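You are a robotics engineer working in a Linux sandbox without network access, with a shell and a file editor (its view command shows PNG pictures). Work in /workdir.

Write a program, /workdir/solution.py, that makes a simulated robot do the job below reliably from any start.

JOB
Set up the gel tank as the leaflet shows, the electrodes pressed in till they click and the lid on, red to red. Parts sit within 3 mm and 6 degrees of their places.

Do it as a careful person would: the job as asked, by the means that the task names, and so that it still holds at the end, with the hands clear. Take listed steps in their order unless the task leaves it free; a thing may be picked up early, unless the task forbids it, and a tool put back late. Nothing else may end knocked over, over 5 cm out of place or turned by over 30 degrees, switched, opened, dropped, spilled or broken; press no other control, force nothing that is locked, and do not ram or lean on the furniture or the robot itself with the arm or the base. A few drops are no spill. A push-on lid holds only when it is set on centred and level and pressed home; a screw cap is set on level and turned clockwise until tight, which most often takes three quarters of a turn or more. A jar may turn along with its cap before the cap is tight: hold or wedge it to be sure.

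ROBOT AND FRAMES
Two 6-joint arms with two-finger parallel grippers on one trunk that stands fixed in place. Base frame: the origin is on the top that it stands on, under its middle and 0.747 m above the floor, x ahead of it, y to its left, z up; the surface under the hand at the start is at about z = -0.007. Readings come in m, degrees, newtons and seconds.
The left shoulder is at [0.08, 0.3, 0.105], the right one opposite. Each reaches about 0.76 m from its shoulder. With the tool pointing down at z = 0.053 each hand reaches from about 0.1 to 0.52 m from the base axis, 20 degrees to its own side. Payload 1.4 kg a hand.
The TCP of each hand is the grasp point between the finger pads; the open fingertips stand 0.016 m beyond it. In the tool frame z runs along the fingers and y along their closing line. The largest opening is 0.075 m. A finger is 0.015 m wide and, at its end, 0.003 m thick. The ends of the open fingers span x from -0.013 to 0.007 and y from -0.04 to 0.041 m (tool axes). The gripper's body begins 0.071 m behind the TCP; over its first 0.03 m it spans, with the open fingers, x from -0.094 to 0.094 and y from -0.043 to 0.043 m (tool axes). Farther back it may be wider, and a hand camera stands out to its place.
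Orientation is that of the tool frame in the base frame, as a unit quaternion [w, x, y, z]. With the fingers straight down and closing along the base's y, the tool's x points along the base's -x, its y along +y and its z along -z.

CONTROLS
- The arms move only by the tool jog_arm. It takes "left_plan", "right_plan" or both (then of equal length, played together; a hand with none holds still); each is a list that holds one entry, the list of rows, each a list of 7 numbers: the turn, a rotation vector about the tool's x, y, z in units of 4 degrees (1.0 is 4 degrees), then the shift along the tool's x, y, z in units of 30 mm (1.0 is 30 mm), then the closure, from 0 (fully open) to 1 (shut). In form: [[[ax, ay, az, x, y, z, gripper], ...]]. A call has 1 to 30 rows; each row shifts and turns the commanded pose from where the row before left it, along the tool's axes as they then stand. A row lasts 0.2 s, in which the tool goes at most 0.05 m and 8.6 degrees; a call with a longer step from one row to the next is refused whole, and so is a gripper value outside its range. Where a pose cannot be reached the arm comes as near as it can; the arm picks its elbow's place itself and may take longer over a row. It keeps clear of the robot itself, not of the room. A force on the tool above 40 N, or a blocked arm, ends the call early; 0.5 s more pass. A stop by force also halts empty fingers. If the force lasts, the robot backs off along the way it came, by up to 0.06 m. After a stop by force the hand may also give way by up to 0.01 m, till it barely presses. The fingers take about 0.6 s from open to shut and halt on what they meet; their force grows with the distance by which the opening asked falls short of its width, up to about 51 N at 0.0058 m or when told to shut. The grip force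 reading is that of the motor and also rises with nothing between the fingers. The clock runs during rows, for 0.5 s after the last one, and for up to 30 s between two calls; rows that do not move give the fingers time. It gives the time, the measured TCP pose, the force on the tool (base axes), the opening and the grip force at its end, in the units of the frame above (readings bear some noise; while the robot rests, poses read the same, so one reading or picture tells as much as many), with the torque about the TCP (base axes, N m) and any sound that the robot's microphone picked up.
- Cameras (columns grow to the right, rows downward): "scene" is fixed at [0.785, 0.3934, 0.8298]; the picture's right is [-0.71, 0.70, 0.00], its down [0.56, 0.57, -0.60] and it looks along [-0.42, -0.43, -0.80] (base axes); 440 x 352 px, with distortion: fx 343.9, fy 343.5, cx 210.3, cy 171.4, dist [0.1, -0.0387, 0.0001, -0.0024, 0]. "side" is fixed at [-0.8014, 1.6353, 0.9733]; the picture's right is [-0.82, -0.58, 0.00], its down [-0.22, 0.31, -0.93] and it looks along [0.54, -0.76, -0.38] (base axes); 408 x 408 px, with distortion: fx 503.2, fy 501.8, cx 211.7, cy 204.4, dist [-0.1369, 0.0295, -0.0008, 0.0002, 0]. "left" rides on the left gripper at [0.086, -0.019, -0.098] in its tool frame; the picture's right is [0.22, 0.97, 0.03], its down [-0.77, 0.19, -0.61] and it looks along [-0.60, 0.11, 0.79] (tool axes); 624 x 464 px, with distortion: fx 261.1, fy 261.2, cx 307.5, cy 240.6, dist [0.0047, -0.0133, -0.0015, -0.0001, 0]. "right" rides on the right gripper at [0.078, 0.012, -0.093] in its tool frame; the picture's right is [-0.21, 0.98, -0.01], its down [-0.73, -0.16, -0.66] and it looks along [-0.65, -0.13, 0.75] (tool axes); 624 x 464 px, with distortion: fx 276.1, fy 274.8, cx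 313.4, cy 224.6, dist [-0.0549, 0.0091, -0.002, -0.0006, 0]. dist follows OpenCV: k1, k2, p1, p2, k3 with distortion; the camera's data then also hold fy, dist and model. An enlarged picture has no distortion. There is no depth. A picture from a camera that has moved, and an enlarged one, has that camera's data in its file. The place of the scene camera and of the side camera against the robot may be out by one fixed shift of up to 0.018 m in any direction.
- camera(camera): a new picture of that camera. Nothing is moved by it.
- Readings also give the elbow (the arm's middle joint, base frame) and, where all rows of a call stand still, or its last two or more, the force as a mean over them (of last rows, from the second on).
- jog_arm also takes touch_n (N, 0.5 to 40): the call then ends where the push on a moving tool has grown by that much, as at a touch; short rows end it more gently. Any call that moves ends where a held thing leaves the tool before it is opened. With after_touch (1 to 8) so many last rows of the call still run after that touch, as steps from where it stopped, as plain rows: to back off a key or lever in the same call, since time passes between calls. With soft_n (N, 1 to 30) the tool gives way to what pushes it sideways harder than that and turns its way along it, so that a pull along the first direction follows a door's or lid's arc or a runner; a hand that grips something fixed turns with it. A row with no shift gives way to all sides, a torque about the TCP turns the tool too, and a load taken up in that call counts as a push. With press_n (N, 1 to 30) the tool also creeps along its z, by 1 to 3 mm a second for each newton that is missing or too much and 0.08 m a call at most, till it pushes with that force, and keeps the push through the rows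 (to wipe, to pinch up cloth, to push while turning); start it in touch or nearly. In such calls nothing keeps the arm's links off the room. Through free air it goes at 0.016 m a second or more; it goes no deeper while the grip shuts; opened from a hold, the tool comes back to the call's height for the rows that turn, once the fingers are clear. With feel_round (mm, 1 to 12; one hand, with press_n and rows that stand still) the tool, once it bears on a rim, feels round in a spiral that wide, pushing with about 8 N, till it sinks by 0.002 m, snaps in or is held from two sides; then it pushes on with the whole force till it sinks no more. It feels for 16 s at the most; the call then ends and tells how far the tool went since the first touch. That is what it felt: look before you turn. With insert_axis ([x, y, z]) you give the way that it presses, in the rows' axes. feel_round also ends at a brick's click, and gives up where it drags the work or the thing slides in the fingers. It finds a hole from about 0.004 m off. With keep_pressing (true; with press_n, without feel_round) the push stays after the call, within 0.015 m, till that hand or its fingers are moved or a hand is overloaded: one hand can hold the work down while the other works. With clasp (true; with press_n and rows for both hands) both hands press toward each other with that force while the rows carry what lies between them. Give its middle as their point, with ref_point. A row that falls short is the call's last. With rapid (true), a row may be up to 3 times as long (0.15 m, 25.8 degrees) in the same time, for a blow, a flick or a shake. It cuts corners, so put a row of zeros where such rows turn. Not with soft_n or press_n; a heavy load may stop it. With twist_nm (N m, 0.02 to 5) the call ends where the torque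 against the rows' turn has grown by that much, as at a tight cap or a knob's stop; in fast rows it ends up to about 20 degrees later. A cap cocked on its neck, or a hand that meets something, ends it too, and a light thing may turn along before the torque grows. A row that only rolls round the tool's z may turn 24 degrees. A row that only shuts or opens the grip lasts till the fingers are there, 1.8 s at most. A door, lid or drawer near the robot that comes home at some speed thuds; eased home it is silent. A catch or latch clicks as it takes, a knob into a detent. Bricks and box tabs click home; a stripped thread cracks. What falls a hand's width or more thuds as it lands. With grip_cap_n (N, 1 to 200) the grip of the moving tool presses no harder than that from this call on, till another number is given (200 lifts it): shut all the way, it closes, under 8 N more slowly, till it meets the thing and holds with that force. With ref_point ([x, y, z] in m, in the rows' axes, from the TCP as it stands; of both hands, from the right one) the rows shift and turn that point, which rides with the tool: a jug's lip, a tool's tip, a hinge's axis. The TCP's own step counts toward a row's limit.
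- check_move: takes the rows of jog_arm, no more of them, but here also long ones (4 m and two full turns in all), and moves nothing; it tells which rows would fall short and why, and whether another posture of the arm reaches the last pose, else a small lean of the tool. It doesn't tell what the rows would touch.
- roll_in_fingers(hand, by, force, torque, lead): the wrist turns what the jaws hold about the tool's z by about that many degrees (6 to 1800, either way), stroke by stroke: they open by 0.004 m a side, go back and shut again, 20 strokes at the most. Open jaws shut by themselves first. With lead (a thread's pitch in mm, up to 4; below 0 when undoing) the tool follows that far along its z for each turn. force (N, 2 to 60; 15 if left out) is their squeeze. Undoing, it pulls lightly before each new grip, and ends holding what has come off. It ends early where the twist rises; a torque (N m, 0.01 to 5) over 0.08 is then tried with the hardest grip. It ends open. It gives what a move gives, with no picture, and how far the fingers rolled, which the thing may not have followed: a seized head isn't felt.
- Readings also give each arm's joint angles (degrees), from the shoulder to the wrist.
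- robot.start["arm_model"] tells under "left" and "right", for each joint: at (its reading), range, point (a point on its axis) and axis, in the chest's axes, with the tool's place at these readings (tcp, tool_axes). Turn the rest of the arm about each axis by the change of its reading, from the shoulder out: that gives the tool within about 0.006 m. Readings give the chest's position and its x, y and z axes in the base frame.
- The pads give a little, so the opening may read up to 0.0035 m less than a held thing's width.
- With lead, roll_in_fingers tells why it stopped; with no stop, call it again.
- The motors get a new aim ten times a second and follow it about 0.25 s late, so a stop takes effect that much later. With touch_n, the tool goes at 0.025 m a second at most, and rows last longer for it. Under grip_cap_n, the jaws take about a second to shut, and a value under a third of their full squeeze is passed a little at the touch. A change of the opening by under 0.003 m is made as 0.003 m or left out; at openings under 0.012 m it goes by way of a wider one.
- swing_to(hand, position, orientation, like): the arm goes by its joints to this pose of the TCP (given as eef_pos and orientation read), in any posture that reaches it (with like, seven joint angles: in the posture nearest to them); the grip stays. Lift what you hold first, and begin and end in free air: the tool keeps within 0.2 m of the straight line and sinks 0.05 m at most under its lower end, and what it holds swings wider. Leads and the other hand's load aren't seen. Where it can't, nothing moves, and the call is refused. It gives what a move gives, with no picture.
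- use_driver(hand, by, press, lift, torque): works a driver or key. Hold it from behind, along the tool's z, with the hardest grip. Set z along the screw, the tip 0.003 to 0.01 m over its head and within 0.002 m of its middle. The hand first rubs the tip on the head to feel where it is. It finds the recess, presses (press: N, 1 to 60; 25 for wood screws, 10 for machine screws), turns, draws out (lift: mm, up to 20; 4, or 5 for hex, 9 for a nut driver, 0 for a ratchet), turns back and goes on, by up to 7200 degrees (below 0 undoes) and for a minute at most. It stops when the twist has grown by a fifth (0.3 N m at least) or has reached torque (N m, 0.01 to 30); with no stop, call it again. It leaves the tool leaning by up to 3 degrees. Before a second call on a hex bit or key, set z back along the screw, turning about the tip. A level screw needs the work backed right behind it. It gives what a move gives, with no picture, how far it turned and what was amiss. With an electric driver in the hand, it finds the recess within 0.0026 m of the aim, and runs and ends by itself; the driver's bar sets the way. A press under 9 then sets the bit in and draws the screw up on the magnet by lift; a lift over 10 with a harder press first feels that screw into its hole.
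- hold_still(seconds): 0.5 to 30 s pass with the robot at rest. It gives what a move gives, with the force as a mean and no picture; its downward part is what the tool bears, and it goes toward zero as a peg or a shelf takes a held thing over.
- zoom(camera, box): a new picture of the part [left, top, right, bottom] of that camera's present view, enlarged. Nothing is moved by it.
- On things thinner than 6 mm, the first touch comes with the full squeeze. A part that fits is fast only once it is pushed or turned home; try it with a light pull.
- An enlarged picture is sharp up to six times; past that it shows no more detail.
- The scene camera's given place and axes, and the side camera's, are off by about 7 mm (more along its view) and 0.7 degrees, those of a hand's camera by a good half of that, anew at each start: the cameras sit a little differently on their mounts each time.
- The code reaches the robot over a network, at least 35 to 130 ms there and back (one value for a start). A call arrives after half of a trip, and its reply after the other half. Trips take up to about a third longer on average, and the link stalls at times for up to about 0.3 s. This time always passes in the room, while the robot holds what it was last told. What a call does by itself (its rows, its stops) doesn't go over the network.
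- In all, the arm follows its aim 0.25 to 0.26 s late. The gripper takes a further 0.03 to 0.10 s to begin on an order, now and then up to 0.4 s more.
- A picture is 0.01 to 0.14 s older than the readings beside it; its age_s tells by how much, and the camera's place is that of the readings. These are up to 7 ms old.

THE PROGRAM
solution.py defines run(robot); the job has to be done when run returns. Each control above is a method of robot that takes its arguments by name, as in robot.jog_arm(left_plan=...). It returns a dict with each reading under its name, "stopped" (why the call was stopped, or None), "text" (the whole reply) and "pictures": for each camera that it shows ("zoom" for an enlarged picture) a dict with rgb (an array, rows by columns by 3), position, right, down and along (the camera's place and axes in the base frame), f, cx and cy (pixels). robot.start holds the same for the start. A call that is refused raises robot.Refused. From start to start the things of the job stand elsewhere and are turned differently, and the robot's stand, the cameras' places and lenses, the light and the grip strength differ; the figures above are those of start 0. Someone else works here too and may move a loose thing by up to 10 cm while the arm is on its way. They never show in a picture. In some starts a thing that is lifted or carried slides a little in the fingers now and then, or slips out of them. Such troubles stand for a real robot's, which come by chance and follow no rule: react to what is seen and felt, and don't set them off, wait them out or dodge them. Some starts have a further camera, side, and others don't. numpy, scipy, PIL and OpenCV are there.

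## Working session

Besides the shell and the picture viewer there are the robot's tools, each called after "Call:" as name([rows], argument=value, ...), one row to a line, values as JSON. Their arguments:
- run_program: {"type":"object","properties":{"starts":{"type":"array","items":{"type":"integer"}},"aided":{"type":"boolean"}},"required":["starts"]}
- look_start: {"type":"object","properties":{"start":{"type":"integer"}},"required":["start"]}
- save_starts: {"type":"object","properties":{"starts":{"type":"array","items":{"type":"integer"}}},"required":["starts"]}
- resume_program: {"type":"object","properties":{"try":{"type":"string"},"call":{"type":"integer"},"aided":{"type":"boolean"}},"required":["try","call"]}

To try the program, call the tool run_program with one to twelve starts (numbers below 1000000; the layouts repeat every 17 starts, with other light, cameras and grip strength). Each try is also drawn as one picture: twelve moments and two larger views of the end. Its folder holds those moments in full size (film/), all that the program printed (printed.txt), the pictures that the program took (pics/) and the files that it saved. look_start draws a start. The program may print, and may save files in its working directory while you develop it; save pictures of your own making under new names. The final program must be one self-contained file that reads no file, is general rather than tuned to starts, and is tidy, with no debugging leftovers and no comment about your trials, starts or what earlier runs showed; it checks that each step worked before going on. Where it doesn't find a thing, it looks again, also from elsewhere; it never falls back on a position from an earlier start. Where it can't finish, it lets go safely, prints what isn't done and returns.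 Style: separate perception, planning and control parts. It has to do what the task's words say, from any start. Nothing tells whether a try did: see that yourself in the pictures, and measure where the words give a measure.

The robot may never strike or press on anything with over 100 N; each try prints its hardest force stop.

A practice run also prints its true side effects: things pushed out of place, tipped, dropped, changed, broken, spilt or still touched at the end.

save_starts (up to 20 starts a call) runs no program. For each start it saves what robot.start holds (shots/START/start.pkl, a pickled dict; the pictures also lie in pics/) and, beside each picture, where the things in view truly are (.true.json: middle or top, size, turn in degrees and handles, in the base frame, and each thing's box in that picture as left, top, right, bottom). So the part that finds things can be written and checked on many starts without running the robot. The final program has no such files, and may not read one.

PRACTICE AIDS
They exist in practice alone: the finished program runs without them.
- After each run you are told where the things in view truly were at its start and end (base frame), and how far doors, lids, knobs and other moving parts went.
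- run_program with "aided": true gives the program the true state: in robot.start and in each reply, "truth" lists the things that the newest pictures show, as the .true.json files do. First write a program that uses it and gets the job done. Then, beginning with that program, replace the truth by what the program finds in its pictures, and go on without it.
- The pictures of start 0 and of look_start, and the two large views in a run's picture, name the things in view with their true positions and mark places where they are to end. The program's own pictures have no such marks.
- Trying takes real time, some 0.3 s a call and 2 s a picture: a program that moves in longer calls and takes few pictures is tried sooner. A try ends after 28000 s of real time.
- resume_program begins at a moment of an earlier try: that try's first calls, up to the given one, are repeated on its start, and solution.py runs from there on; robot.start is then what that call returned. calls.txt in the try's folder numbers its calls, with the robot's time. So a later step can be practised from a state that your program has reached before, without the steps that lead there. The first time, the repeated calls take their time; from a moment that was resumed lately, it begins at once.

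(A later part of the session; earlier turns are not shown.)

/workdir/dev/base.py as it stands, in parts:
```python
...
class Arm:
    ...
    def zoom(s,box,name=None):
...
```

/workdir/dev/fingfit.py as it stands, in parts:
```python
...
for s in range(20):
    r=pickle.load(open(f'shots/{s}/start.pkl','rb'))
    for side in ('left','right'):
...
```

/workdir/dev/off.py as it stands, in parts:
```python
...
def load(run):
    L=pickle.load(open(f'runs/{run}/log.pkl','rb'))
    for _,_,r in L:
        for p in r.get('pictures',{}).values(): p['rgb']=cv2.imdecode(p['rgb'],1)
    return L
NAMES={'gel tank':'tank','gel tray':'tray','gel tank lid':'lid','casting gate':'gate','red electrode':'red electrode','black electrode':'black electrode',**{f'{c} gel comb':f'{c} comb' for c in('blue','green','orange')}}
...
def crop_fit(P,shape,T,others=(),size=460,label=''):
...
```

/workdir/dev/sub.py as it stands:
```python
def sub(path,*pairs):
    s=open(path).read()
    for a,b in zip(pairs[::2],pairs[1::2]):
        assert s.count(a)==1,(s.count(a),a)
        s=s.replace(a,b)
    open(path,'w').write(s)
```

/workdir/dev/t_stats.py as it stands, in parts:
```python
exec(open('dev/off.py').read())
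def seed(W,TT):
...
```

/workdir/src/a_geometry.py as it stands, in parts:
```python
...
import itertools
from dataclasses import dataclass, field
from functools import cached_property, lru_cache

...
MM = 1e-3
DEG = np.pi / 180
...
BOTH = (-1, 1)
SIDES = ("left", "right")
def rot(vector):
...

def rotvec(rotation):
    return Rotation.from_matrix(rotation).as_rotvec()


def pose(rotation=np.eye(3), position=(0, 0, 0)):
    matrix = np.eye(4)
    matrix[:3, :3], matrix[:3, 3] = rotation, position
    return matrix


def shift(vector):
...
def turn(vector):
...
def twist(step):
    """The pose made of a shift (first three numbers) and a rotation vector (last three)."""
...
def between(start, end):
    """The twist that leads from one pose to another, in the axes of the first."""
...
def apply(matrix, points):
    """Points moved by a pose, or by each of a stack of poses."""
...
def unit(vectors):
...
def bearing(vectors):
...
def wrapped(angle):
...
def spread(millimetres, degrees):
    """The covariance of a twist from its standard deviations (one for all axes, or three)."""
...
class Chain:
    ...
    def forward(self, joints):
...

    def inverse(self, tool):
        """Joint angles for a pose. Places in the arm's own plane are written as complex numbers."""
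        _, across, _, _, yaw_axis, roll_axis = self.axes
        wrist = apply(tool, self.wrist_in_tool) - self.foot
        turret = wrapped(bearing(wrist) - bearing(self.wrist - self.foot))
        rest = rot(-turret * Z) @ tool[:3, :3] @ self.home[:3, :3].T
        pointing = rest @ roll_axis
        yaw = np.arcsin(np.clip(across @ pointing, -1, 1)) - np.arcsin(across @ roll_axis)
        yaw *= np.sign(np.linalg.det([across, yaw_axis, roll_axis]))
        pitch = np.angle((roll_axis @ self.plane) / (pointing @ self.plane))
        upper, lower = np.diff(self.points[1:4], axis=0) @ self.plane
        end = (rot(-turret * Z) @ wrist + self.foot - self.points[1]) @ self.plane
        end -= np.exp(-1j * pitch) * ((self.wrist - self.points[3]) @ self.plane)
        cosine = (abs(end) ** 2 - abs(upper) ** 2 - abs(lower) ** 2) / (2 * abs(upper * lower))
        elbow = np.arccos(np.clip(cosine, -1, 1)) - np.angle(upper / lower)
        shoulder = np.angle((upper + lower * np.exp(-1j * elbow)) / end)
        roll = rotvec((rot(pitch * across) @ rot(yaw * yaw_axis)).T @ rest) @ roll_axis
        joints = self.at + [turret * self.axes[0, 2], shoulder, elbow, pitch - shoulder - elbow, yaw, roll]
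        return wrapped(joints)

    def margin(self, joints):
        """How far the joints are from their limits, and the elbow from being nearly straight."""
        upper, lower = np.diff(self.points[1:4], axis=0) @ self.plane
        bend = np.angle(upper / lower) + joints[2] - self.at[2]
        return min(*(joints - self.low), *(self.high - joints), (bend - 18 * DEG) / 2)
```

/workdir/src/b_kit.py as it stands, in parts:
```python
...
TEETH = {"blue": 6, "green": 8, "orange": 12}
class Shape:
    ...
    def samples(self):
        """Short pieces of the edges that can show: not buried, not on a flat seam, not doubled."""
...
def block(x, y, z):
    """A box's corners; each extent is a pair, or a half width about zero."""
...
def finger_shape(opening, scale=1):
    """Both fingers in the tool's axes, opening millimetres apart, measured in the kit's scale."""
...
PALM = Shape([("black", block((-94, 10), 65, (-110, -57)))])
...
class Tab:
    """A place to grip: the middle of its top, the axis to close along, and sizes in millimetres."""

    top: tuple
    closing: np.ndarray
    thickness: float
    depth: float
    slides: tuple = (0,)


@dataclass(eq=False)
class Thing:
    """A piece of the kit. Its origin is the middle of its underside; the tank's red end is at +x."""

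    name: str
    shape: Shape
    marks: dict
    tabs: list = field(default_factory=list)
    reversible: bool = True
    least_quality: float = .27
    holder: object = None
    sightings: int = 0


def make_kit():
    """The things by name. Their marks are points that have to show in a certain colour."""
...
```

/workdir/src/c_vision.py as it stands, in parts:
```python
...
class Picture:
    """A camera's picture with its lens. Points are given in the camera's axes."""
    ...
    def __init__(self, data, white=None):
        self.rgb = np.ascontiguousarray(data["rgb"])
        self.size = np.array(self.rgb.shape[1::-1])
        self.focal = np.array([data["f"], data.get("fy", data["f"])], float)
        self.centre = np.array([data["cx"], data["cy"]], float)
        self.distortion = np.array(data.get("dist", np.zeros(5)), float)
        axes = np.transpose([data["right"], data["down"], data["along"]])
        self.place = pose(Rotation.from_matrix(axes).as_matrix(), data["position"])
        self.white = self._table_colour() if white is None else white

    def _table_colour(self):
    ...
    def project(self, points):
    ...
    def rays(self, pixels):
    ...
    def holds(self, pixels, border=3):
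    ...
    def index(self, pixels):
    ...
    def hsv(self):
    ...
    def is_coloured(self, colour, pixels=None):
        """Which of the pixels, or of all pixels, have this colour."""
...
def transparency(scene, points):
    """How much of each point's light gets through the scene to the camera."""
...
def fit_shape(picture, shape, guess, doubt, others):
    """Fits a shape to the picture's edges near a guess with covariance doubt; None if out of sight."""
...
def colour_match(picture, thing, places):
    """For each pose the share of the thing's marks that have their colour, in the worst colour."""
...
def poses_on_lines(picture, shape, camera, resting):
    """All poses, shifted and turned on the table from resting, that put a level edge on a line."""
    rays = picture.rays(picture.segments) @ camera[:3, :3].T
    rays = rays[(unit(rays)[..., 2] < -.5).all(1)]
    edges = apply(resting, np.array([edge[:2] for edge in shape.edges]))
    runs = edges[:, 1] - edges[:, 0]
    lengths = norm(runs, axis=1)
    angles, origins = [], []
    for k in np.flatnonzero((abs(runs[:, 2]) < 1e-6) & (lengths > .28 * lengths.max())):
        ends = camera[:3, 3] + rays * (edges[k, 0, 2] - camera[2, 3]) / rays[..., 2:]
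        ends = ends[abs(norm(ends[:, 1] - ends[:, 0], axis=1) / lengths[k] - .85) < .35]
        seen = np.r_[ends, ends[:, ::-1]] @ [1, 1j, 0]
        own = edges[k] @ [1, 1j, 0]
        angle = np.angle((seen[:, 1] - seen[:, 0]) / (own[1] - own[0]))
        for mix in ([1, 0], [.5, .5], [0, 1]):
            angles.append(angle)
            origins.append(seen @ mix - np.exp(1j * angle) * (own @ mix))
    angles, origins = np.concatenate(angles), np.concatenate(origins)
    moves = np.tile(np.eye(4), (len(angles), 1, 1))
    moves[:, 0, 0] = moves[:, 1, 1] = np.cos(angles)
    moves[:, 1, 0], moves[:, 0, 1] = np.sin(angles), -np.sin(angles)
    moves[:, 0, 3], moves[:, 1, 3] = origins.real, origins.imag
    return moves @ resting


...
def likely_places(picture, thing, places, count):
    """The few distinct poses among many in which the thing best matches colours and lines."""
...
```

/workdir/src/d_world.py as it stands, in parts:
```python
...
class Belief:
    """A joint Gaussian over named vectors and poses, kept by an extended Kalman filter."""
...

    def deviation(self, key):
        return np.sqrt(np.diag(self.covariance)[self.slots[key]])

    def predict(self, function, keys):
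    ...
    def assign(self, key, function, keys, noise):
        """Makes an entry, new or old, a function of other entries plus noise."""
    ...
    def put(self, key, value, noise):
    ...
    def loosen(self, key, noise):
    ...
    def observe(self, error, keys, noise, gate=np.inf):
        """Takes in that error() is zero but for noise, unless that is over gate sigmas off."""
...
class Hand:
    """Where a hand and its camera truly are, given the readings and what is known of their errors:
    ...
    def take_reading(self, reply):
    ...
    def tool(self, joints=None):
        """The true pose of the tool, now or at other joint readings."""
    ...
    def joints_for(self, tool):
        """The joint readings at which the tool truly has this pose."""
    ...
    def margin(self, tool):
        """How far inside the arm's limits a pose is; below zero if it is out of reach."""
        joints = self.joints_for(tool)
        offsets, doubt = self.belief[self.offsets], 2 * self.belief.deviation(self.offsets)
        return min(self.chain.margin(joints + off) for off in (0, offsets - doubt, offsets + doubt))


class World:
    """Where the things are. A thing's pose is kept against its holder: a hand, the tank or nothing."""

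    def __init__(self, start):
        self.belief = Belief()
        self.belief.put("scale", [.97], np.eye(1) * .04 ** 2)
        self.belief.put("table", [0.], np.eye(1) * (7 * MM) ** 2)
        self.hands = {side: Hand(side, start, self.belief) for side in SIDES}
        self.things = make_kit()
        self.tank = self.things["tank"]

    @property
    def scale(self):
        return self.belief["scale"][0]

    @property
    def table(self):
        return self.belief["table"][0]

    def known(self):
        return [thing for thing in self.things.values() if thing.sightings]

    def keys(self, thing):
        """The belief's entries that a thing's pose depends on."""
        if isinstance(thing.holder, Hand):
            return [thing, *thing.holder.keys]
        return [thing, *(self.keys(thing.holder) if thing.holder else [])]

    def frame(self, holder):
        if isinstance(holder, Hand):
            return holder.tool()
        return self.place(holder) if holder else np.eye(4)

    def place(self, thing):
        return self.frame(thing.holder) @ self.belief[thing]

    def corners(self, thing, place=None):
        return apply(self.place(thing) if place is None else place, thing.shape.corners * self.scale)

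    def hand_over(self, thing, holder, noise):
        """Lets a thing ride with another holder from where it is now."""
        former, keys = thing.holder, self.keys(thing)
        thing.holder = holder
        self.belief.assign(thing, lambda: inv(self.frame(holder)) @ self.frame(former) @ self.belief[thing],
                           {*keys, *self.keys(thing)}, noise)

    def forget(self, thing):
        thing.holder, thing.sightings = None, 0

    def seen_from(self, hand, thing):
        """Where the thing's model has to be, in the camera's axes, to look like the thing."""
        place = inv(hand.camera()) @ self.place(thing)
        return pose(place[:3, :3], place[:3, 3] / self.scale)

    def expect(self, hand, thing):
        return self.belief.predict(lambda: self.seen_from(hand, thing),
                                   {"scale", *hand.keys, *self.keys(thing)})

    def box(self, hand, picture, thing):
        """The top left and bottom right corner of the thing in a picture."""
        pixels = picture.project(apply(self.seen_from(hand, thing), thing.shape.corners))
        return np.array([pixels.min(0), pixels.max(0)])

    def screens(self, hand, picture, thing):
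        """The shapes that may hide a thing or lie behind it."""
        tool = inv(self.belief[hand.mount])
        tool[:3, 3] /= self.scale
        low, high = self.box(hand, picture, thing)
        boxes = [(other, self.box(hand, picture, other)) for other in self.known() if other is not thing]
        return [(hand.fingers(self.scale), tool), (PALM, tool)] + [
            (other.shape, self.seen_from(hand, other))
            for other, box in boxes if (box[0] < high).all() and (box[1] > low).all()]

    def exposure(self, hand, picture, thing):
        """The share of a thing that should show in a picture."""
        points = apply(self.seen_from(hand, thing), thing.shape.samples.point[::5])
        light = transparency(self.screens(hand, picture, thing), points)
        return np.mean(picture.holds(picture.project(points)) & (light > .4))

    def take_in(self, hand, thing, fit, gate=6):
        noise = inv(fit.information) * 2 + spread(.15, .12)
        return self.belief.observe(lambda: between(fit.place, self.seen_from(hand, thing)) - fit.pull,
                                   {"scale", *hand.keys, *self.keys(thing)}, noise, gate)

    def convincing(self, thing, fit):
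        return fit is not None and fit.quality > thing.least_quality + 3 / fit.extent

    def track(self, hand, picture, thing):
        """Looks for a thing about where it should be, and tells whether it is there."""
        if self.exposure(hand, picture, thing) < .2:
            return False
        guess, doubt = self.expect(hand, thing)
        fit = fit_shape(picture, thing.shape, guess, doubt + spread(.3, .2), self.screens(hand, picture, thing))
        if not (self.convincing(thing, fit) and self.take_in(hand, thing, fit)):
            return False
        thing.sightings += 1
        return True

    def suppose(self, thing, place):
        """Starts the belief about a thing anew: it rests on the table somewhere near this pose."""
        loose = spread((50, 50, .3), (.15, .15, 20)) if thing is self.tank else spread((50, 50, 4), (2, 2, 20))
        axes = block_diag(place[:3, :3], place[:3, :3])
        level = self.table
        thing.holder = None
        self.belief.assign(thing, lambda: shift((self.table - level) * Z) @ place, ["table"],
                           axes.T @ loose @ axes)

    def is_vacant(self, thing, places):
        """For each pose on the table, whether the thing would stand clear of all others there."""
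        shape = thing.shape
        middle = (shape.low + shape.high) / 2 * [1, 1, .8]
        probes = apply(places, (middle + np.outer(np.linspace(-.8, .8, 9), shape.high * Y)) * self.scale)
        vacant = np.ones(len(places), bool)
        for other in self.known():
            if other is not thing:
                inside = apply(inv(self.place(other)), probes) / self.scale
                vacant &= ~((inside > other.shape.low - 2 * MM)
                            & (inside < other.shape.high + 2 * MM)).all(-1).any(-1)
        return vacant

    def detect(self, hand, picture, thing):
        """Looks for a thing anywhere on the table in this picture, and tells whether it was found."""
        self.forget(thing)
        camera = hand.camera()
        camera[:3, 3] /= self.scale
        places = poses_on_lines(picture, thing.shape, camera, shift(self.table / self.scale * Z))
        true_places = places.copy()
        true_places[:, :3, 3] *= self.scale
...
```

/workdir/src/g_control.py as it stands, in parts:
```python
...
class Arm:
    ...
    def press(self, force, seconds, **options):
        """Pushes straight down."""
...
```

View /workdir/runs/010_start24/film.png

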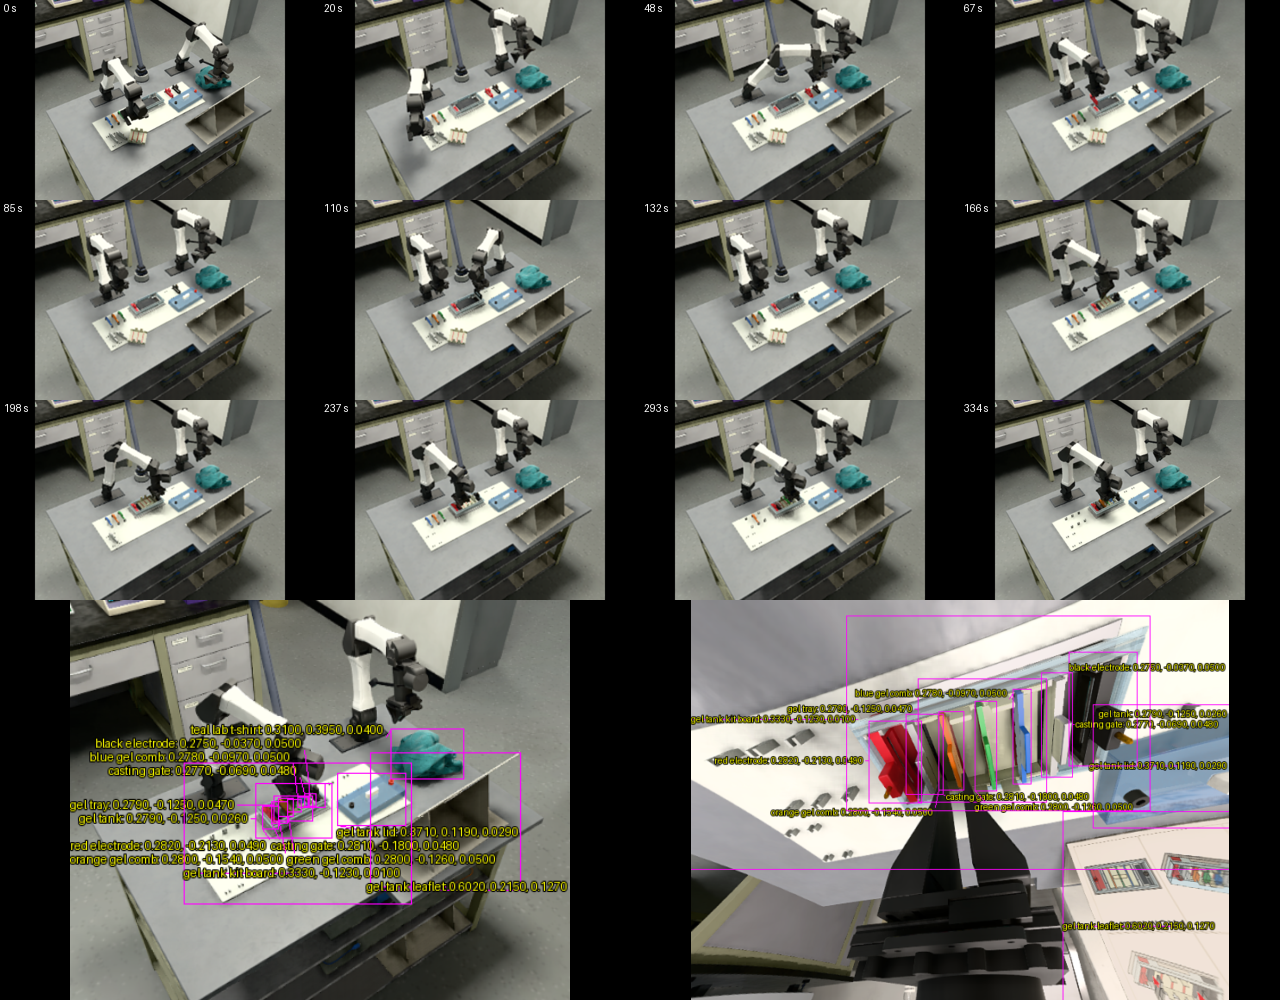

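```bash
cd /workdir && export OMP_NUM_THREADS=1 && cat mont.py; ls shots/0 shots/0/pics; ls runs; cat > tmp/a.py <<'E'
exec(open('dev/off.py').read())
ims=[]
for s in list(range(20))+[25]:
    st=pickle.load(open(f'shots/{s}/start.pkl','rb'))
    im=np.ascontiguousarray(st['pictures']['left']['rgb'][::-1,::-1,::-1])[:230]
    im=np.ascontiguousarray(im); cv2.putText(im,str(s),(300,30),0,1,(0,0,255),2); ims.append(im)
cv2.imwrite('tmp/m.png',np.vstack([np.hstack(ims[i:i+3]) for i in range(0,21,3)]))
E
python3 tmp/a.py
```

```text
import sys,cv2,numpy as np
def mont(files,out,cols=3,scale=1.0):
    ims=[cv2.imread(f) if isinstance(f,str) else f for f in files]
    h=max(i.shape[0] for i in ims); w=max(i.shape[1] for i in ims)
    rows=(len(ims)+cols-1)//cols
    M=np.zeros((rows*h,cols*w,3),np.uint8)
    for k,i in enumerate(ims):
        M[(k//cols)*h:(k//cols)*h+i.shape[0],(k%cols)*w:(k%cols)*w+i.shape[1]]=i
    if scale!=1: M=cv2.resize(M,None,fx=scale,fy=scale,interpolation=cv2.INTER_AREA if scale<1 else cv2.INTER_CUBIC)
    cv2.imwrite(out,M)
if __name__=='__main__':
    mont(sys.argv[4:],sys.argv[1],int(sys.argv[2]),float(sys.argv[3]))
shots/0:
pics
start.pkl

shots/0/pics:
000_left.json
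000_left.png
000_left.true.json
000_right.json
000_right.png
000_right.true.json
000_scene.json
000_scene.png
000_scene.true.json
000_side.json
000_side.png
000_side.true.json
002_start1
003_start0
004_start15
005_start0
005_start10
005_start15
006_start12
006_start13
006_start6
007_start13
007_start7
009_start17
009_start18
009_start19
009_start20
009_start21
009_start22
009_start23
009_start24
009_start25
010_start24
```

View /workdir/tmp/m.png

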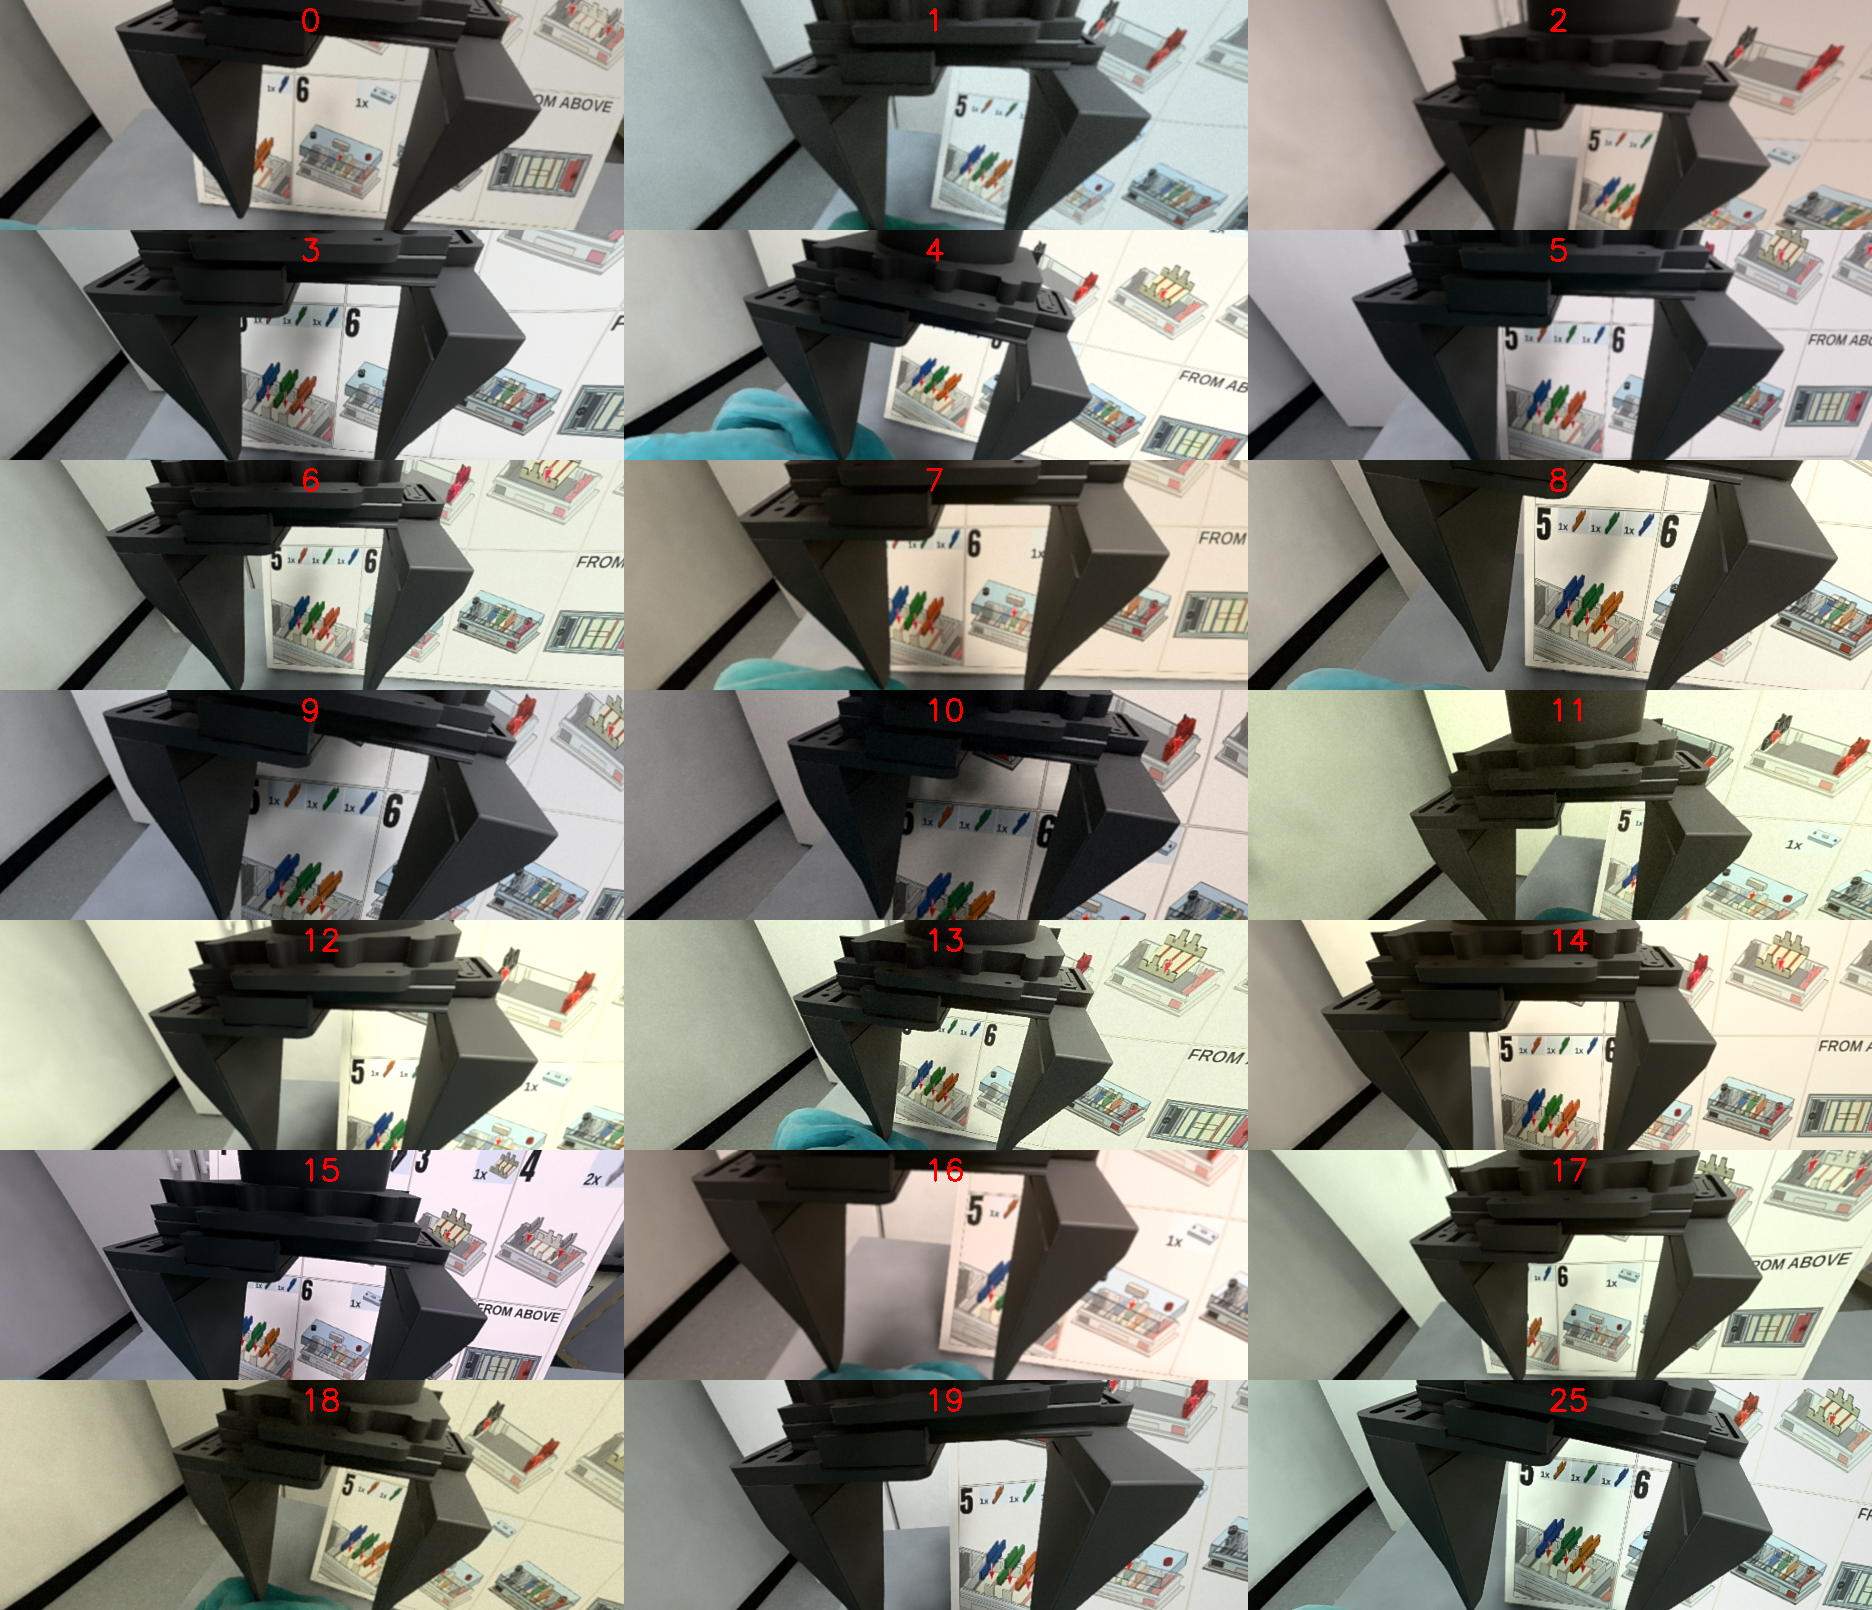

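```bash
cd /workdir && export OMP_NUM_THREADS=1 && cat > tmp/a.py <<'E'
exec(open('dev/off.py').read())
L=load('010_start24'); S=pickle.load(open('runs/010_start24/snap.pkl','rb')); K=make_kit()
ims=[]
for i,n in ((48,'red electrode'),(163,'first gate'),(169,'first gate'),(254,'green comb'),(263,'green comb'),(241,'green comb')):
    s=S[i]; P=Picture(L[i][2]['pictures']['zoom']); tool=inv(s['mount']); tool[:3,3]/=s['scale']
    oth=[(finger_shape(round(s['opening']/MM),round(s['scale'],2)),tool)]+[(K[m].shape,T) for m,T in s['things'].items() if m!=n]
    ims.append(crop_fit(P,K[n].shape,s['things'][n],oth,size=600,label=str(i)))
H=600; cv2.imwrite('tmp/m.png',np.hstack([np.pad(i,((0,H-i.shape[0]),(0,4),(0,0))) for i in ims]))
E
python3 tmp/a.py
```

```text
(no output)
```

View /workdir/tmp/m.png

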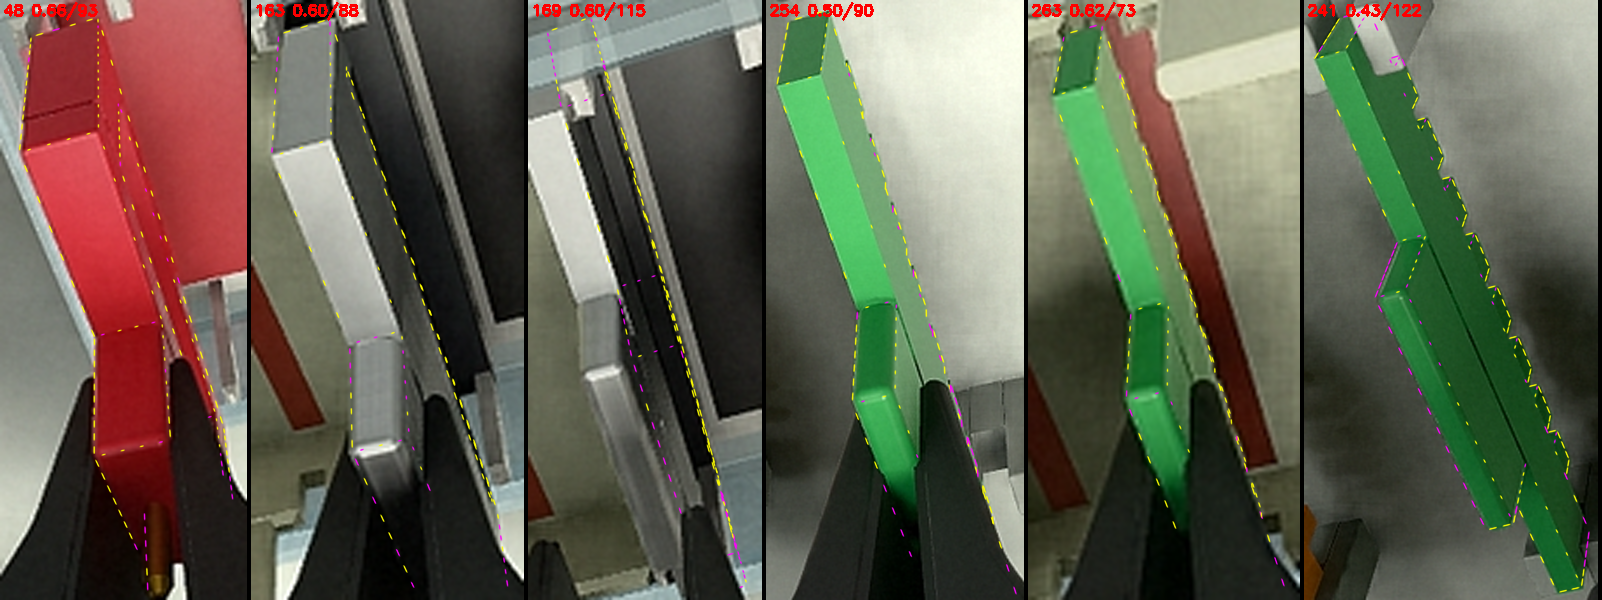

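```bash
cd /workdir && export OMP_NUM_THREADS=1
cat > tmp/a.py <<'E'
exec(open('dev/off.py').read())
for s in range(17):
    T={}
    for f in glob.glob(f'shots/{s}/pics/*.true.json'):
        d=json.load(open(f)); d=d if isinstance(d,list) else d.get('things',d)
        for t in d: T[(t['name'],tuple(t.get('centre',())))]=t
    B=[t for t in T.values() if t['name']=='gel tank kit board'][0]; F=inv(shift(B['centre'])@turn(B['yaw']*DEG*Z))
    o=[]
    for t in sorted(T.values(),key=lambda t:t['name']):
        if 'centre' not in t or t is B: continue
        c=apply(F,t['centre'])*1e3
        if t['name'] in NAMES: o.append(f"{NAMES[t['name']][:3]}({c[0]:.0f},{c[1]:.0f},{(t['yaw']-B['yaw']+90)%360-90:.0f})")
        elif 'leaflet' in t['name']:
            P=apply(F@shift(t['centre'])@turn(t['yaw']*DEG*Z),[[-.21,-.0965,0],[.21,-.0965,0]])*1e3; o.append(f"LEAF{P[:,:2].round(0).astype(int).tolist()}")
        elif t['centre'][2]>-.03 and norm(c[:2])<900: o.append(f"{t['name'][-7:]}({c[0]:.0f},{c[1]:.0f})")
    print(s,B['centre'][:2],B['yaw'],' '.join(o))
E
python3 tmp/a.py
```

```text
0 [0.35, -0.054] -83.0 bla(-239,-58,0) blu(257,-59,0) gat(252,58,192) gat(325,43,194) tan(-0,-51,0) LEAF[[-485, 198], [-65, 190]] lid(-60,90,-10) tra(157,184,-39) gre(199,-43,188) ora(184,-67,191) red(-178,-58,180) t-shirt(-519,-4)Traceback (most recent call last):
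  File "/workdir/tmp/a.py", line 7, in <module>
    B=[t for t in T.values() if t['name']=='gel tank kit board'][0]; F=inv(shift(B['centre'])@turn(B['yaw']*DEG*Z))
      ~~~~~~~~~~~~~~~~~~~~~~~~~~~~~~~~~~~~~~~~~~~~~~~~~~~~~~~~~~^^^
IndexError: list index out of range
```

```bash
cd /workdir && export OMP_NUM_THREADS=1 && cat > dev/layouts.py <<'E'
import glob,json,pickle,os
def layouts():
    if os.path.exists('tmp/layouts.pkl'): return pickle.load(open('tmp/layouts.pkl','rb'))
    out={}
    def add(s,d):
        T=out.setdefault(s%17,{}); new={}
        for t in d:
            if 'centre' in t: new.setdefault(t['name'],[]).append(t)
        for k,v in new.items():
            if len(v)>len(T.get(k,[])): T[k]=v
    for f in glob.glob('shots/*/pics/*.true.json'):
        d=json.load(open(f)); add(int(f.split('/')[1]),d if isinstance(d,list) else d.get('things',d))
    for f in glob.glob('runs/009*/log.pkl'):
        for _,_,r in pickle.load(open(f,'rb')): add(int(f.split('start')[1].split('/')[0]),r.get('truth') or [])
    pickle.dump(out,open('tmp/layouts.pkl','wb')); return out
E
cat > tmp/a.py <<'E'
exec(open('dev/off.py').read())
from layouts import layouts
for s,T in sorted(layouts().items()):
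    if 'gel tank' not in T: print(s,list(T)); continue
    B=T['gel tank'][0]; F=inv(shift(B['centre'])@turn(B['yaw']*DEG*Z))
    o=[]
    for t in sorted(sum(T.values(),[]),key=lambda t:t['name']):
        if t is B: continue
        c=apply(F,t['centre'])*1e3
        if t['name'] in NAMES: o.append(f"{NAMES[t['name']][:3]}({c[0]:.0f},{c[1]:.0f},{(t['yaw']-B['yaw']+90)%360-90:.0f})")
        elif 'leaflet' in t['name']:
            P=apply(F@shift(t['centre'])@turn(t['yaw']*DEG*Z),[[-.21,-.0965,0],[.21,-.0965,0]])*1e3; o.append(f"LEAF{P[:,:2].round(0).astype(int).tolist()}".replace(' ',''))
        elif t['centre'][2]>-.03 and norm(c[:2])<900: o.append(f"{t['name'][-5:]}({c[0]:.0f},{c[1]:.0f})")
    print(s,B['centre'][:2],B['yaw'],' '.join(o))
E
python3 tmp/a.py
```

```text
0 [0.299, -0.06] -83.0 bla(-239,-7,0) blu(257,-7,0) gat(252,109,192) gat(325,94,194) board(0,51) LEAF[[-485,249],[-65,242]] lid(-60,141,-10) tra(157,236,-39) gre(200,9,188) ora(184,-16,191) red(-178,-6,180) shirt(-519,48)
1 [0.243, -0.177] -94.0 bla(-244,-7,0) blu(263,-6,0) gat(270,136,27) gat(332,110,174) board(0,52) LEAF[[-512,247],[-94,203]] lid(-238,107,0) tra(82,122,186) gre(215,-23,169) ora(177,-7,180) red(-198,0,178) shirt(-519,48)
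2 [0.262, -0.19] -91.0 bla(-244,-5,0) blu(263,-8,0) gat(278,116,180) gat(318,128,153) board(0,52) LEAF[[-507,227],[-88,205]] lid(-223,114,188) tra(125,167,-79) gre(177,-8,180) ora(195,6,180) red(-182,-6,180) shirt(-518,51)
3 [0.285, -0.161] -85.0 bla(-254,-5,0) blu(274,-9,0) gat(283,113,148) gat(332,121,180) board(1,55) LEAF[[-536,238],[-117,209]] lid(-242,125,180) tra(413,241,239) gre(194,-6,180) ora(219,-26,-8) red(-190,-5,180) shirt(-518,55)
4 [0.281, -0.115] -91.0 bla(-252,-5,0) blu(270,-8,0) gat(274,99,-29) gat(313,123,174) board(0,54) LEAF[[-488,253],[-68,246]] lid(-225,144,195) tra(134,197,36) gre(199,-18,190) ora(226,-8,180) red(-199,4,192) shirt(-518,53)
5 [0.296, -0.173] -84.0 bla(-241,-5,0) blu(261,-8,0) gat(264,117,37) gat(315,115,180) board(0,52) LEAF[[-507,243],[-87,243]] lid(-186,152,187) tra(69,197,-10) gre(175,-7,180) ora(207,-15,179) red(-188,-0,193) shirt(-518,52)
6 [0.272, -0.174] -88.0 bla(-248,-7,0) blu(268,-6,0) gat(265,125,183) gat(322,120,147) board(-0,53) LEAF[[-533,255],[-114,233]] lid(-236,136,186) tra(135,241,265) gre(193,-8,179) ora(224,-7,180) red(-201,-2,184) shirt(-519,48)
7 [0.279, -0.125] -88.0 bla(-247,-7,0) blu(267,-6,0) gat(254,128,199) gat(300,117,187) board(-0,54) LEAF[[-531,224],[-112,253]] lid(-241,100,184) tra(181,185,138) gre(179,-6,180) ora(223,-6,180) red(-184,-7,180) shirt(-519,49)
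8 [0.294, -0.132] -84.0 bla(-245,-7,0) blu(264,-7,0) gat(276,127,28) gat(319,134,182) board(-1,52) LEAF[[-480,237],[-60,244]] lid(-235,105,182) tra(155,184,61) gre(212,-6,166) ora(177,-7,180) red(-183,-8,180) shirt(-519,47)
9 [0.27, -0.154] -85.0 bla(-240,-6,0) blu(259,-8,0) gat(255,102,166) gat(297,131,6) board(0,51) LEAF[[-495,195],[-79,253]] lid(-228,109,171) tra(79,220,26) gre(183,-1,165) ora(224,-27,189) red(-203,-9,182) shirt(-518,50)
10 [0.251, -0.152] -87.0 bla(-236,-7,0) blu(255,-5,0) gat(256,127,191) gat(286,111,181) board(1,51) LEAF[[-501,186],[-84,230]] lid(-224,114,180) tra(75,170,157) gre(172,-6,180) ora(201,-16,-13) red(-176,-7,180) shirt(-518,46)
11 [0.233, -0.214] -97.0 bla(-243,-7,0) blu(263,-6,0) gat(262,114,165) gat(306,126,181) board(0,53) LEAF[[-531,224],[-111,216]] lid(-235,104,183) tra(157,175,20) gre(188,-7,176) ora(214,-12,172) red(-184,-0,175) shirt(-519,48)
12 [0.264, -0.217] -85.0 bla(-248,-5,0) blu(268,-9,0) gat(294,107,195) gat(331,129,171) LEAF[[-500,229],[-80,236]] lid(-236,122,180) tra(68,126,-3) gre(180,-9,180) ora(205,0,184) red(-185,-6,180) shirt(-525,72)
13 [0.281, -0.142] -88.0 bla(-248,-4,0) blu(268,-8,0) gat(290,93,23) gat(322,98,187) board(-0,54) LEAF[[-532,240],[-112,226]] lid(-229,118,186) tra(162,213,103) gre(180,-7,-1) ora(210,-16,171) red(-185,-6,180) shirt(-518,55)
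14 ['gel tray', 'casting gate', 'blue gel comb', 'green gel comb', 'orange gel comb', 'gel tank lid', 'black electrode', 'red electrode', 'teal lab t-shirt', 'gel tank leaflet', 'small gel pack', 'yellow tube case', 'teal sample box right side', 'teal sample box right back ear', 'orange tube case']
15 [0.281, -0.065] -88.0 bla(-249,-6,0) blu(268,-7,0) gat(270,100,158) gat(309,108,184) board(-0,54) LEAF[[-488,255],[-69,240]] lid(-73,152,7) tra(159,177,20) gre(224,-7,180) ora(191,-15,183) red(-200,6,185) shirt(-519,50)
16 [0.232, -0.193] -93.0 bla(-251,-6,0) blu(272,-7,0) gat(273,112,156) gat(328,120,180) board(0,54) LEAF[[-502,254],[-82,254]] lid(-214,153,169) tra(115,148,148) gre(183,-7,180) ora(207,7,182) red(-205,-5,175) shirt(-519,57)
```

```bash
cd /workdir && export OMP_NUM_THREADS=1 && cp -r src tmp/src_v1 && cat > tmp/e.py <<'E'
exec(open('dev/sub.py').read())
p='src/a_geometry.py'
s=open(p).read()
a=s.index('    def inverse(self, tool):')
s=s[:a]+'''    def inverse(self, tool):
        """Joint angles for a pose, or for a stack. Places in the arm's plane are complex numbers."""
        _, across, _, _, yaw_axis, roll_axis = self.axes
        wrist = apply(tool, self.wrist_in_tool) - self.foot
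        turret = wrapped(bearing(wrist) - bearing(self.wrist - self.foot))
        rest = about(Z, -turret) @ tool[..., :3, :3] @ self.home[:3, :3].T
        pointing = rest @ roll_axis
        yaw = np.arcsin(np.clip(pointing @ across, -1, 1)) - np.arcsin(across @ roll_axis)
        yaw *= np.sign(np.linalg.det([across, yaw_axis, roll_axis]))
        pitch = np.angle((roll_axis @ self.plane) / (pointing @ self.plane))
        upper, lower = np.diff(self.points[1:4], axis=0) @ self.plane
        end = ((about(Z, -turret) @ wrist[..., None])[..., 0] + self.foot - self.points[1]) @ self.plane
        end -= np.exp(-1j * pitch) * ((self.wrist - self.points[3]) @ self.plane)
        cosine = (abs(end) ** 2 - abs(upper) ** 2 - abs(lower) ** 2) / (2 * abs(upper * lower))
        elbow = np.arccos(np.clip(cosine, -1, 1)) - np.angle(upper / lower)
        shoulder = np.angle((upper + lower * np.exp(-1j * elbow)) / end)
        rolled = (about(across, pitch) @ about(yaw_axis, yaw)).swapaxes(-1, -2) @ rest @ yaw_axis
        roll = np.arctan2(rolled @ np.cross(roll_axis, yaw_axis), rolled @ yaw_axis)
        angles = [turret * self.axes[0, 2], shoulder, elbow, pitch - shoulder - elbow, yaw, roll]
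        return wrapped(self.at + np.stack(angles, -1))

    def margin(self, joints):
        """How far the joints are from their limits, and the elbow from being nearly straight."""
        upper, lower = np.diff(self.points[1:4], axis=0) @ self.plane
        bend = np.angle(upper / lower) + joints[..., 2] - self.at[2]
        return np.minimum(np.minimum(joints - self.low, self.high - joints).min(-1), (bend - 18 * DEG) / 2)
'''
open(p,'w').write(s)
sub(p,'''def rotvec(rotation):''','''def about(axis, angles):
    """The rotations about one axis by each of some angles."""
    cross, angles = np.cross(np.eye(3), axis), np.asarray(angles)[..., None, None]
    return np.eye(3) + np.sin(angles) * cross + (1 - np.cos(angles)) * (cross @ cross)


def rotvec(rotation):''',
'''def pose(rotation=np.eye(3), position=(0, 0, 0)):
    matrix = np.eye(4)
    matrix[:3, :3], matrix[:3, 3] = rotation, position
    return matrix''','''def pose(rotation=np.eye(3), position=(0, 0, 0)):
    """A pose, or a stack of them for a stack of rotations."""
    matrix = np.zeros((*np.shape(rotation)[:-2], 4, 4))
    matrix[..., :3, :3], matrix[..., :3, 3], matrix[..., 3, 3] = rotation, position, 1
    return matrix''')
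sub('src/c_vision.py','''    moves = np.tile(np.eye(4), (len(angles), 1, 1))
    moves[:, 0, 0] = moves[:, 1, 1] = np.cos(angles)
    moves[:, 1, 0], moves[:, 0, 1] = np.sin(angles), -np.sin(angles)
    moves[:, 0, 3], moves[:, 1, 3] = origins.real, origins.imag
    return moves @ resting''','''    return pose(about(Z, angles), np.outer(origins.real, X) + np.outer(origins.imag, Y)) @ resting''',
'''        self.white = self._table_colour() if white is None else white
''','''        self.enlarged = white is not None
        self.white = white if self.enlarged else self._table_colour()
''')
sub('src/b_kit.py','''    holder: object = None
    sightings: int = 0
''','''    holder: object = None
    sightings: int = 0
    misses: int = 0
''')
p='src/d_world.py'
sub(p,'''        return min(self.chain.margin(joints + off) for off in (0, offsets - doubt, offsets + doubt))
''','''        return np.min([self.chain.margin(joints + off) for off in (0, offsets - doubt, offsets + doubt)], 0)
''')
s=open(p).read()
a=s.index('class World:')
s=s[:a]+'''class World:
    """Where the things are. A thing's pose is kept against its holder: a hand, a thing or nothing."""

    def __init__(self, start):
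        self.belief = Belief()
        self.belief.put("scale", [.97], np.eye(1) * .04 ** 2)
        self.belief.put("table", [0.], np.eye(1) * (7 * MM) ** 2)
        self.hands = {side: Hand(side, start, self.belief) for side in SIDES}
        self.things = make_kit()
        self.tank = self.things["tank"]
        self.last_seen = {}

    @property
    def scale(self):
        return self.belief["scale"][0]

    @property
    def table(self):
        return self.belief["table"][0]

    def is_known(self, thing):
        return bool(thing.sightings) and (not isinstance(thing.holder, Thing) or self.is_known(thing.holder))

    def known(self):
        return [thing for thing in self.things.values() if self.is_known(thing)]

    def load(self, hand):
        return next((thing for thing in self.things.values() if thing.holder is hand), None)

    def keys(self, thing):
        """The belief's entries that a thing's pose depends on."""
        if isinstance(thing.holder, Hand):
            return [thing, *thing.holder.keys]
        return [thing, *(self.keys(thing.holder) if thing.holder else [])]

    def frame(self, holder):
        if isinstance(holder, Hand):
            return holder.tool()
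        return self.place(holder) if holder else np.eye(4)

    def place(self, thing):
        return self.frame(thing.holder) @ self.belief[thing]

    def corners(self, thing, place=None):
        return apply(self.place(thing) if place is None else place, thing.shape.corners * self.scale)

    def hand_over(self, thing, holder, noise):
        """Lets a thing ride with another holder from where it is now."""
        former, keys = thing.holder, self.keys(thing)
        thing.holder = holder
        self.belief.assign(thing, lambda: inv(self.frame(holder)) @ self.frame(former) @ self.belief[thing],
                           {*keys, *self.keys(thing)}, noise)

    def clamp(self, thing, hand, tab):
        """Notes that the fingers have shut on a tab, which centres it and turns it square to them."""
        self.hand_over(thing, hand, spread(1 + tab.closing, 2 - tab.closing))

        def askew():
            middle = apply(self.belief[thing], tab.middle * MM * self.scale)
            return np.r_[middle[1], (self.belief[thing][:3, :3] @ tab.closing)[::2]]
        self.belief.observe(askew, [thing], np.diag([.4 * MM, .5 * DEG, .5 * DEG]) ** 2)

    def lodge(self, thing, holder, seat):
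        """Notes that a thing sits in its seat."""
        thing.holder = holder
        self.belief.assign(thing, lambda: shift(seat * self.scale), ["scale"], spread(.5, .6))

    def doubt(self, thing, millimetres, degrees):
        """Allows for a thing having been shifted and turned on the table."""
        upright = inv(block_diag(*[self.place(thing)[:3, :3]] * 2))
        self.belief.loosen(thing, upright @ spread(millimetres * (X + Y), degrees * Z) @ upright.T)

    def forget(self, thing):
        if thing.sightings:
            self.last_seen[thing] = self.place(thing)[:3, 3]
        thing.holder, thing.sightings = None, 0

    def seen_from(self, hand, thing):
        """Where the thing's model has to be, in the camera's axes, to look like the thing."""
        place = inv(hand.camera()) @ self.place(thing)
        return pose(place[:3, :3], place[:3, 3] / self.scale)

    def expect(self, hand, thing):
        return self.belief.predict(lambda: self.seen_from(hand, thing),
                                   {"scale", *hand.keys, *self.keys(thing)})

    def box(self, hand, picture, thing):
        """The top left and bottom right corner of the thing in a picture."""
        pixels = picture.project(apply(self.seen_from(hand, thing), thing.shape.corners))
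        return np.array([pixels.min(0), pixels.max(0)])

    def screens(self, hand, picture, thing):
        """The shapes that may hide a thing or lie behind it."""
        tool = inv(self.belief[hand.mount])
        tool[:3, 3] /= self.scale
        low, high = self.box(hand, picture, thing)
        boxes = [(other, self.box(hand, picture, other)) for other in self.known() if other is not thing]
        return [(hand.fingers(self.scale), tool), (PALM, tool)] + [
            (other.shape, self.seen_from(hand, other))
            for other, box in boxes if (box[0] < high).all() and (box[1] > low).all()]

    def showing(self, hand, picture, thing, points):
        """The pixels of those points of a thing that nothing else should hide."""
        points = apply(self.seen_from(hand, thing), points)
        pixels = picture.project(points)
        return pixels[picture.holds(pixels) & (transparency(self.screens(hand, picture, thing), points) > .4)]

    def exposure(self, hand, picture, thing):
        """The share of a thing that should show in a picture."""
        points = thing.shape.samples.point[::5]
        return len(self.showing(hand, picture, thing, points)) / len(points)

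    def lacks_colour(self, hand, picture, thing):
        """Whether marks of a thing that are in plain view fail to have their colour."""
        marks = [(colour, self.showing(hand, picture, thing, points * MM)) for colour, points in thing.marks.items()]
        return any(len(pixels) > 3 and picture.is_coloured(colour, pixels).mean() < .2 for colour, pixels in marks)

    def take_in(self, hand, thing, fit, gate=6):
        noise = inv(fit.information) * 2 + spread(.15, .12)
        return self.belief.observe(lambda: between(fit.place, self.seen_from(hand, thing)) - fit.pull,
                                   {"scale", *hand.keys, *self.keys(thing)}, noise, gate)

    def convincing(self, thing, fit):
        return fit is not None and fit.quality > thing.least_quality + 3 / fit.extent

    def track(self, hand, picture, thing):
        """Looks for a thing about where it should be, and tells whether it is there."""
        exposure = self.exposure(hand, picture, thing)
        if exposure < .2:
            return False
        guess, doubt = self.expect(hand, thing)
        fit = fit_shape(picture, thing.shape, guess, doubt + spread(.3, .2), self.screens(hand, picture, thing))
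        if fit is None:
            return False
        before = self.belief.state()
        if self.convincing(thing, fit) and self.take_in(hand, thing, fit) \\
                and not self.lacks_colour(hand, picture, thing):
            thing.sightings, thing.misses = thing.sightings + (not picture.enlarged), 0
            return True
        self.belief.restore(before)
        thing.misses += exposure > .7 and (thing.sightings == 1 or fit.extent > 45)
        return False

    def suppose(self, thing, place):
        """Starts the belief about a thing anew: it rests on the table somewhere near this pose."""
        loose = spread((50, 50, .3), (.15, .15, 20)) if thing is self.tank else spread((50, 50, 4), (2, 2, 20))
        axes = block_diag(place[:3, :3], place[:3, :3])
        level = self.table
        thing.holder, thing.sightings, thing.misses = None, 1, 0
        self.belief.assign(thing, lambda: shift((self.table - level) * Z) @ place, ["table"],
                           axes.T @ loose @ axes)

    def is_vacant(self, thing, places):
        """For each pose on the table, whether the thing would stand clear of all others there."""
        shape = thing.shape
        middle = (shape.low + shape.high) / 2 * [1, 1, .8]
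        probes = apply(places, (middle + np.outer(np.linspace(-.8, .8, 9), shape.high * Y)) * self.scale)
        vacant = np.ones(len(places), bool)
        for other in self.known():
            if other is not thing and not other.holder:
                inside = apply(inv(self.place(other)), probes) / self.scale
                vacant &= ~((inside > other.shape.low - 2 * MM)
                            & (inside < other.shape.high + 2 * MM)).all(-1).any(-1)
        return vacant

    def detect(self, hand, picture, thing):
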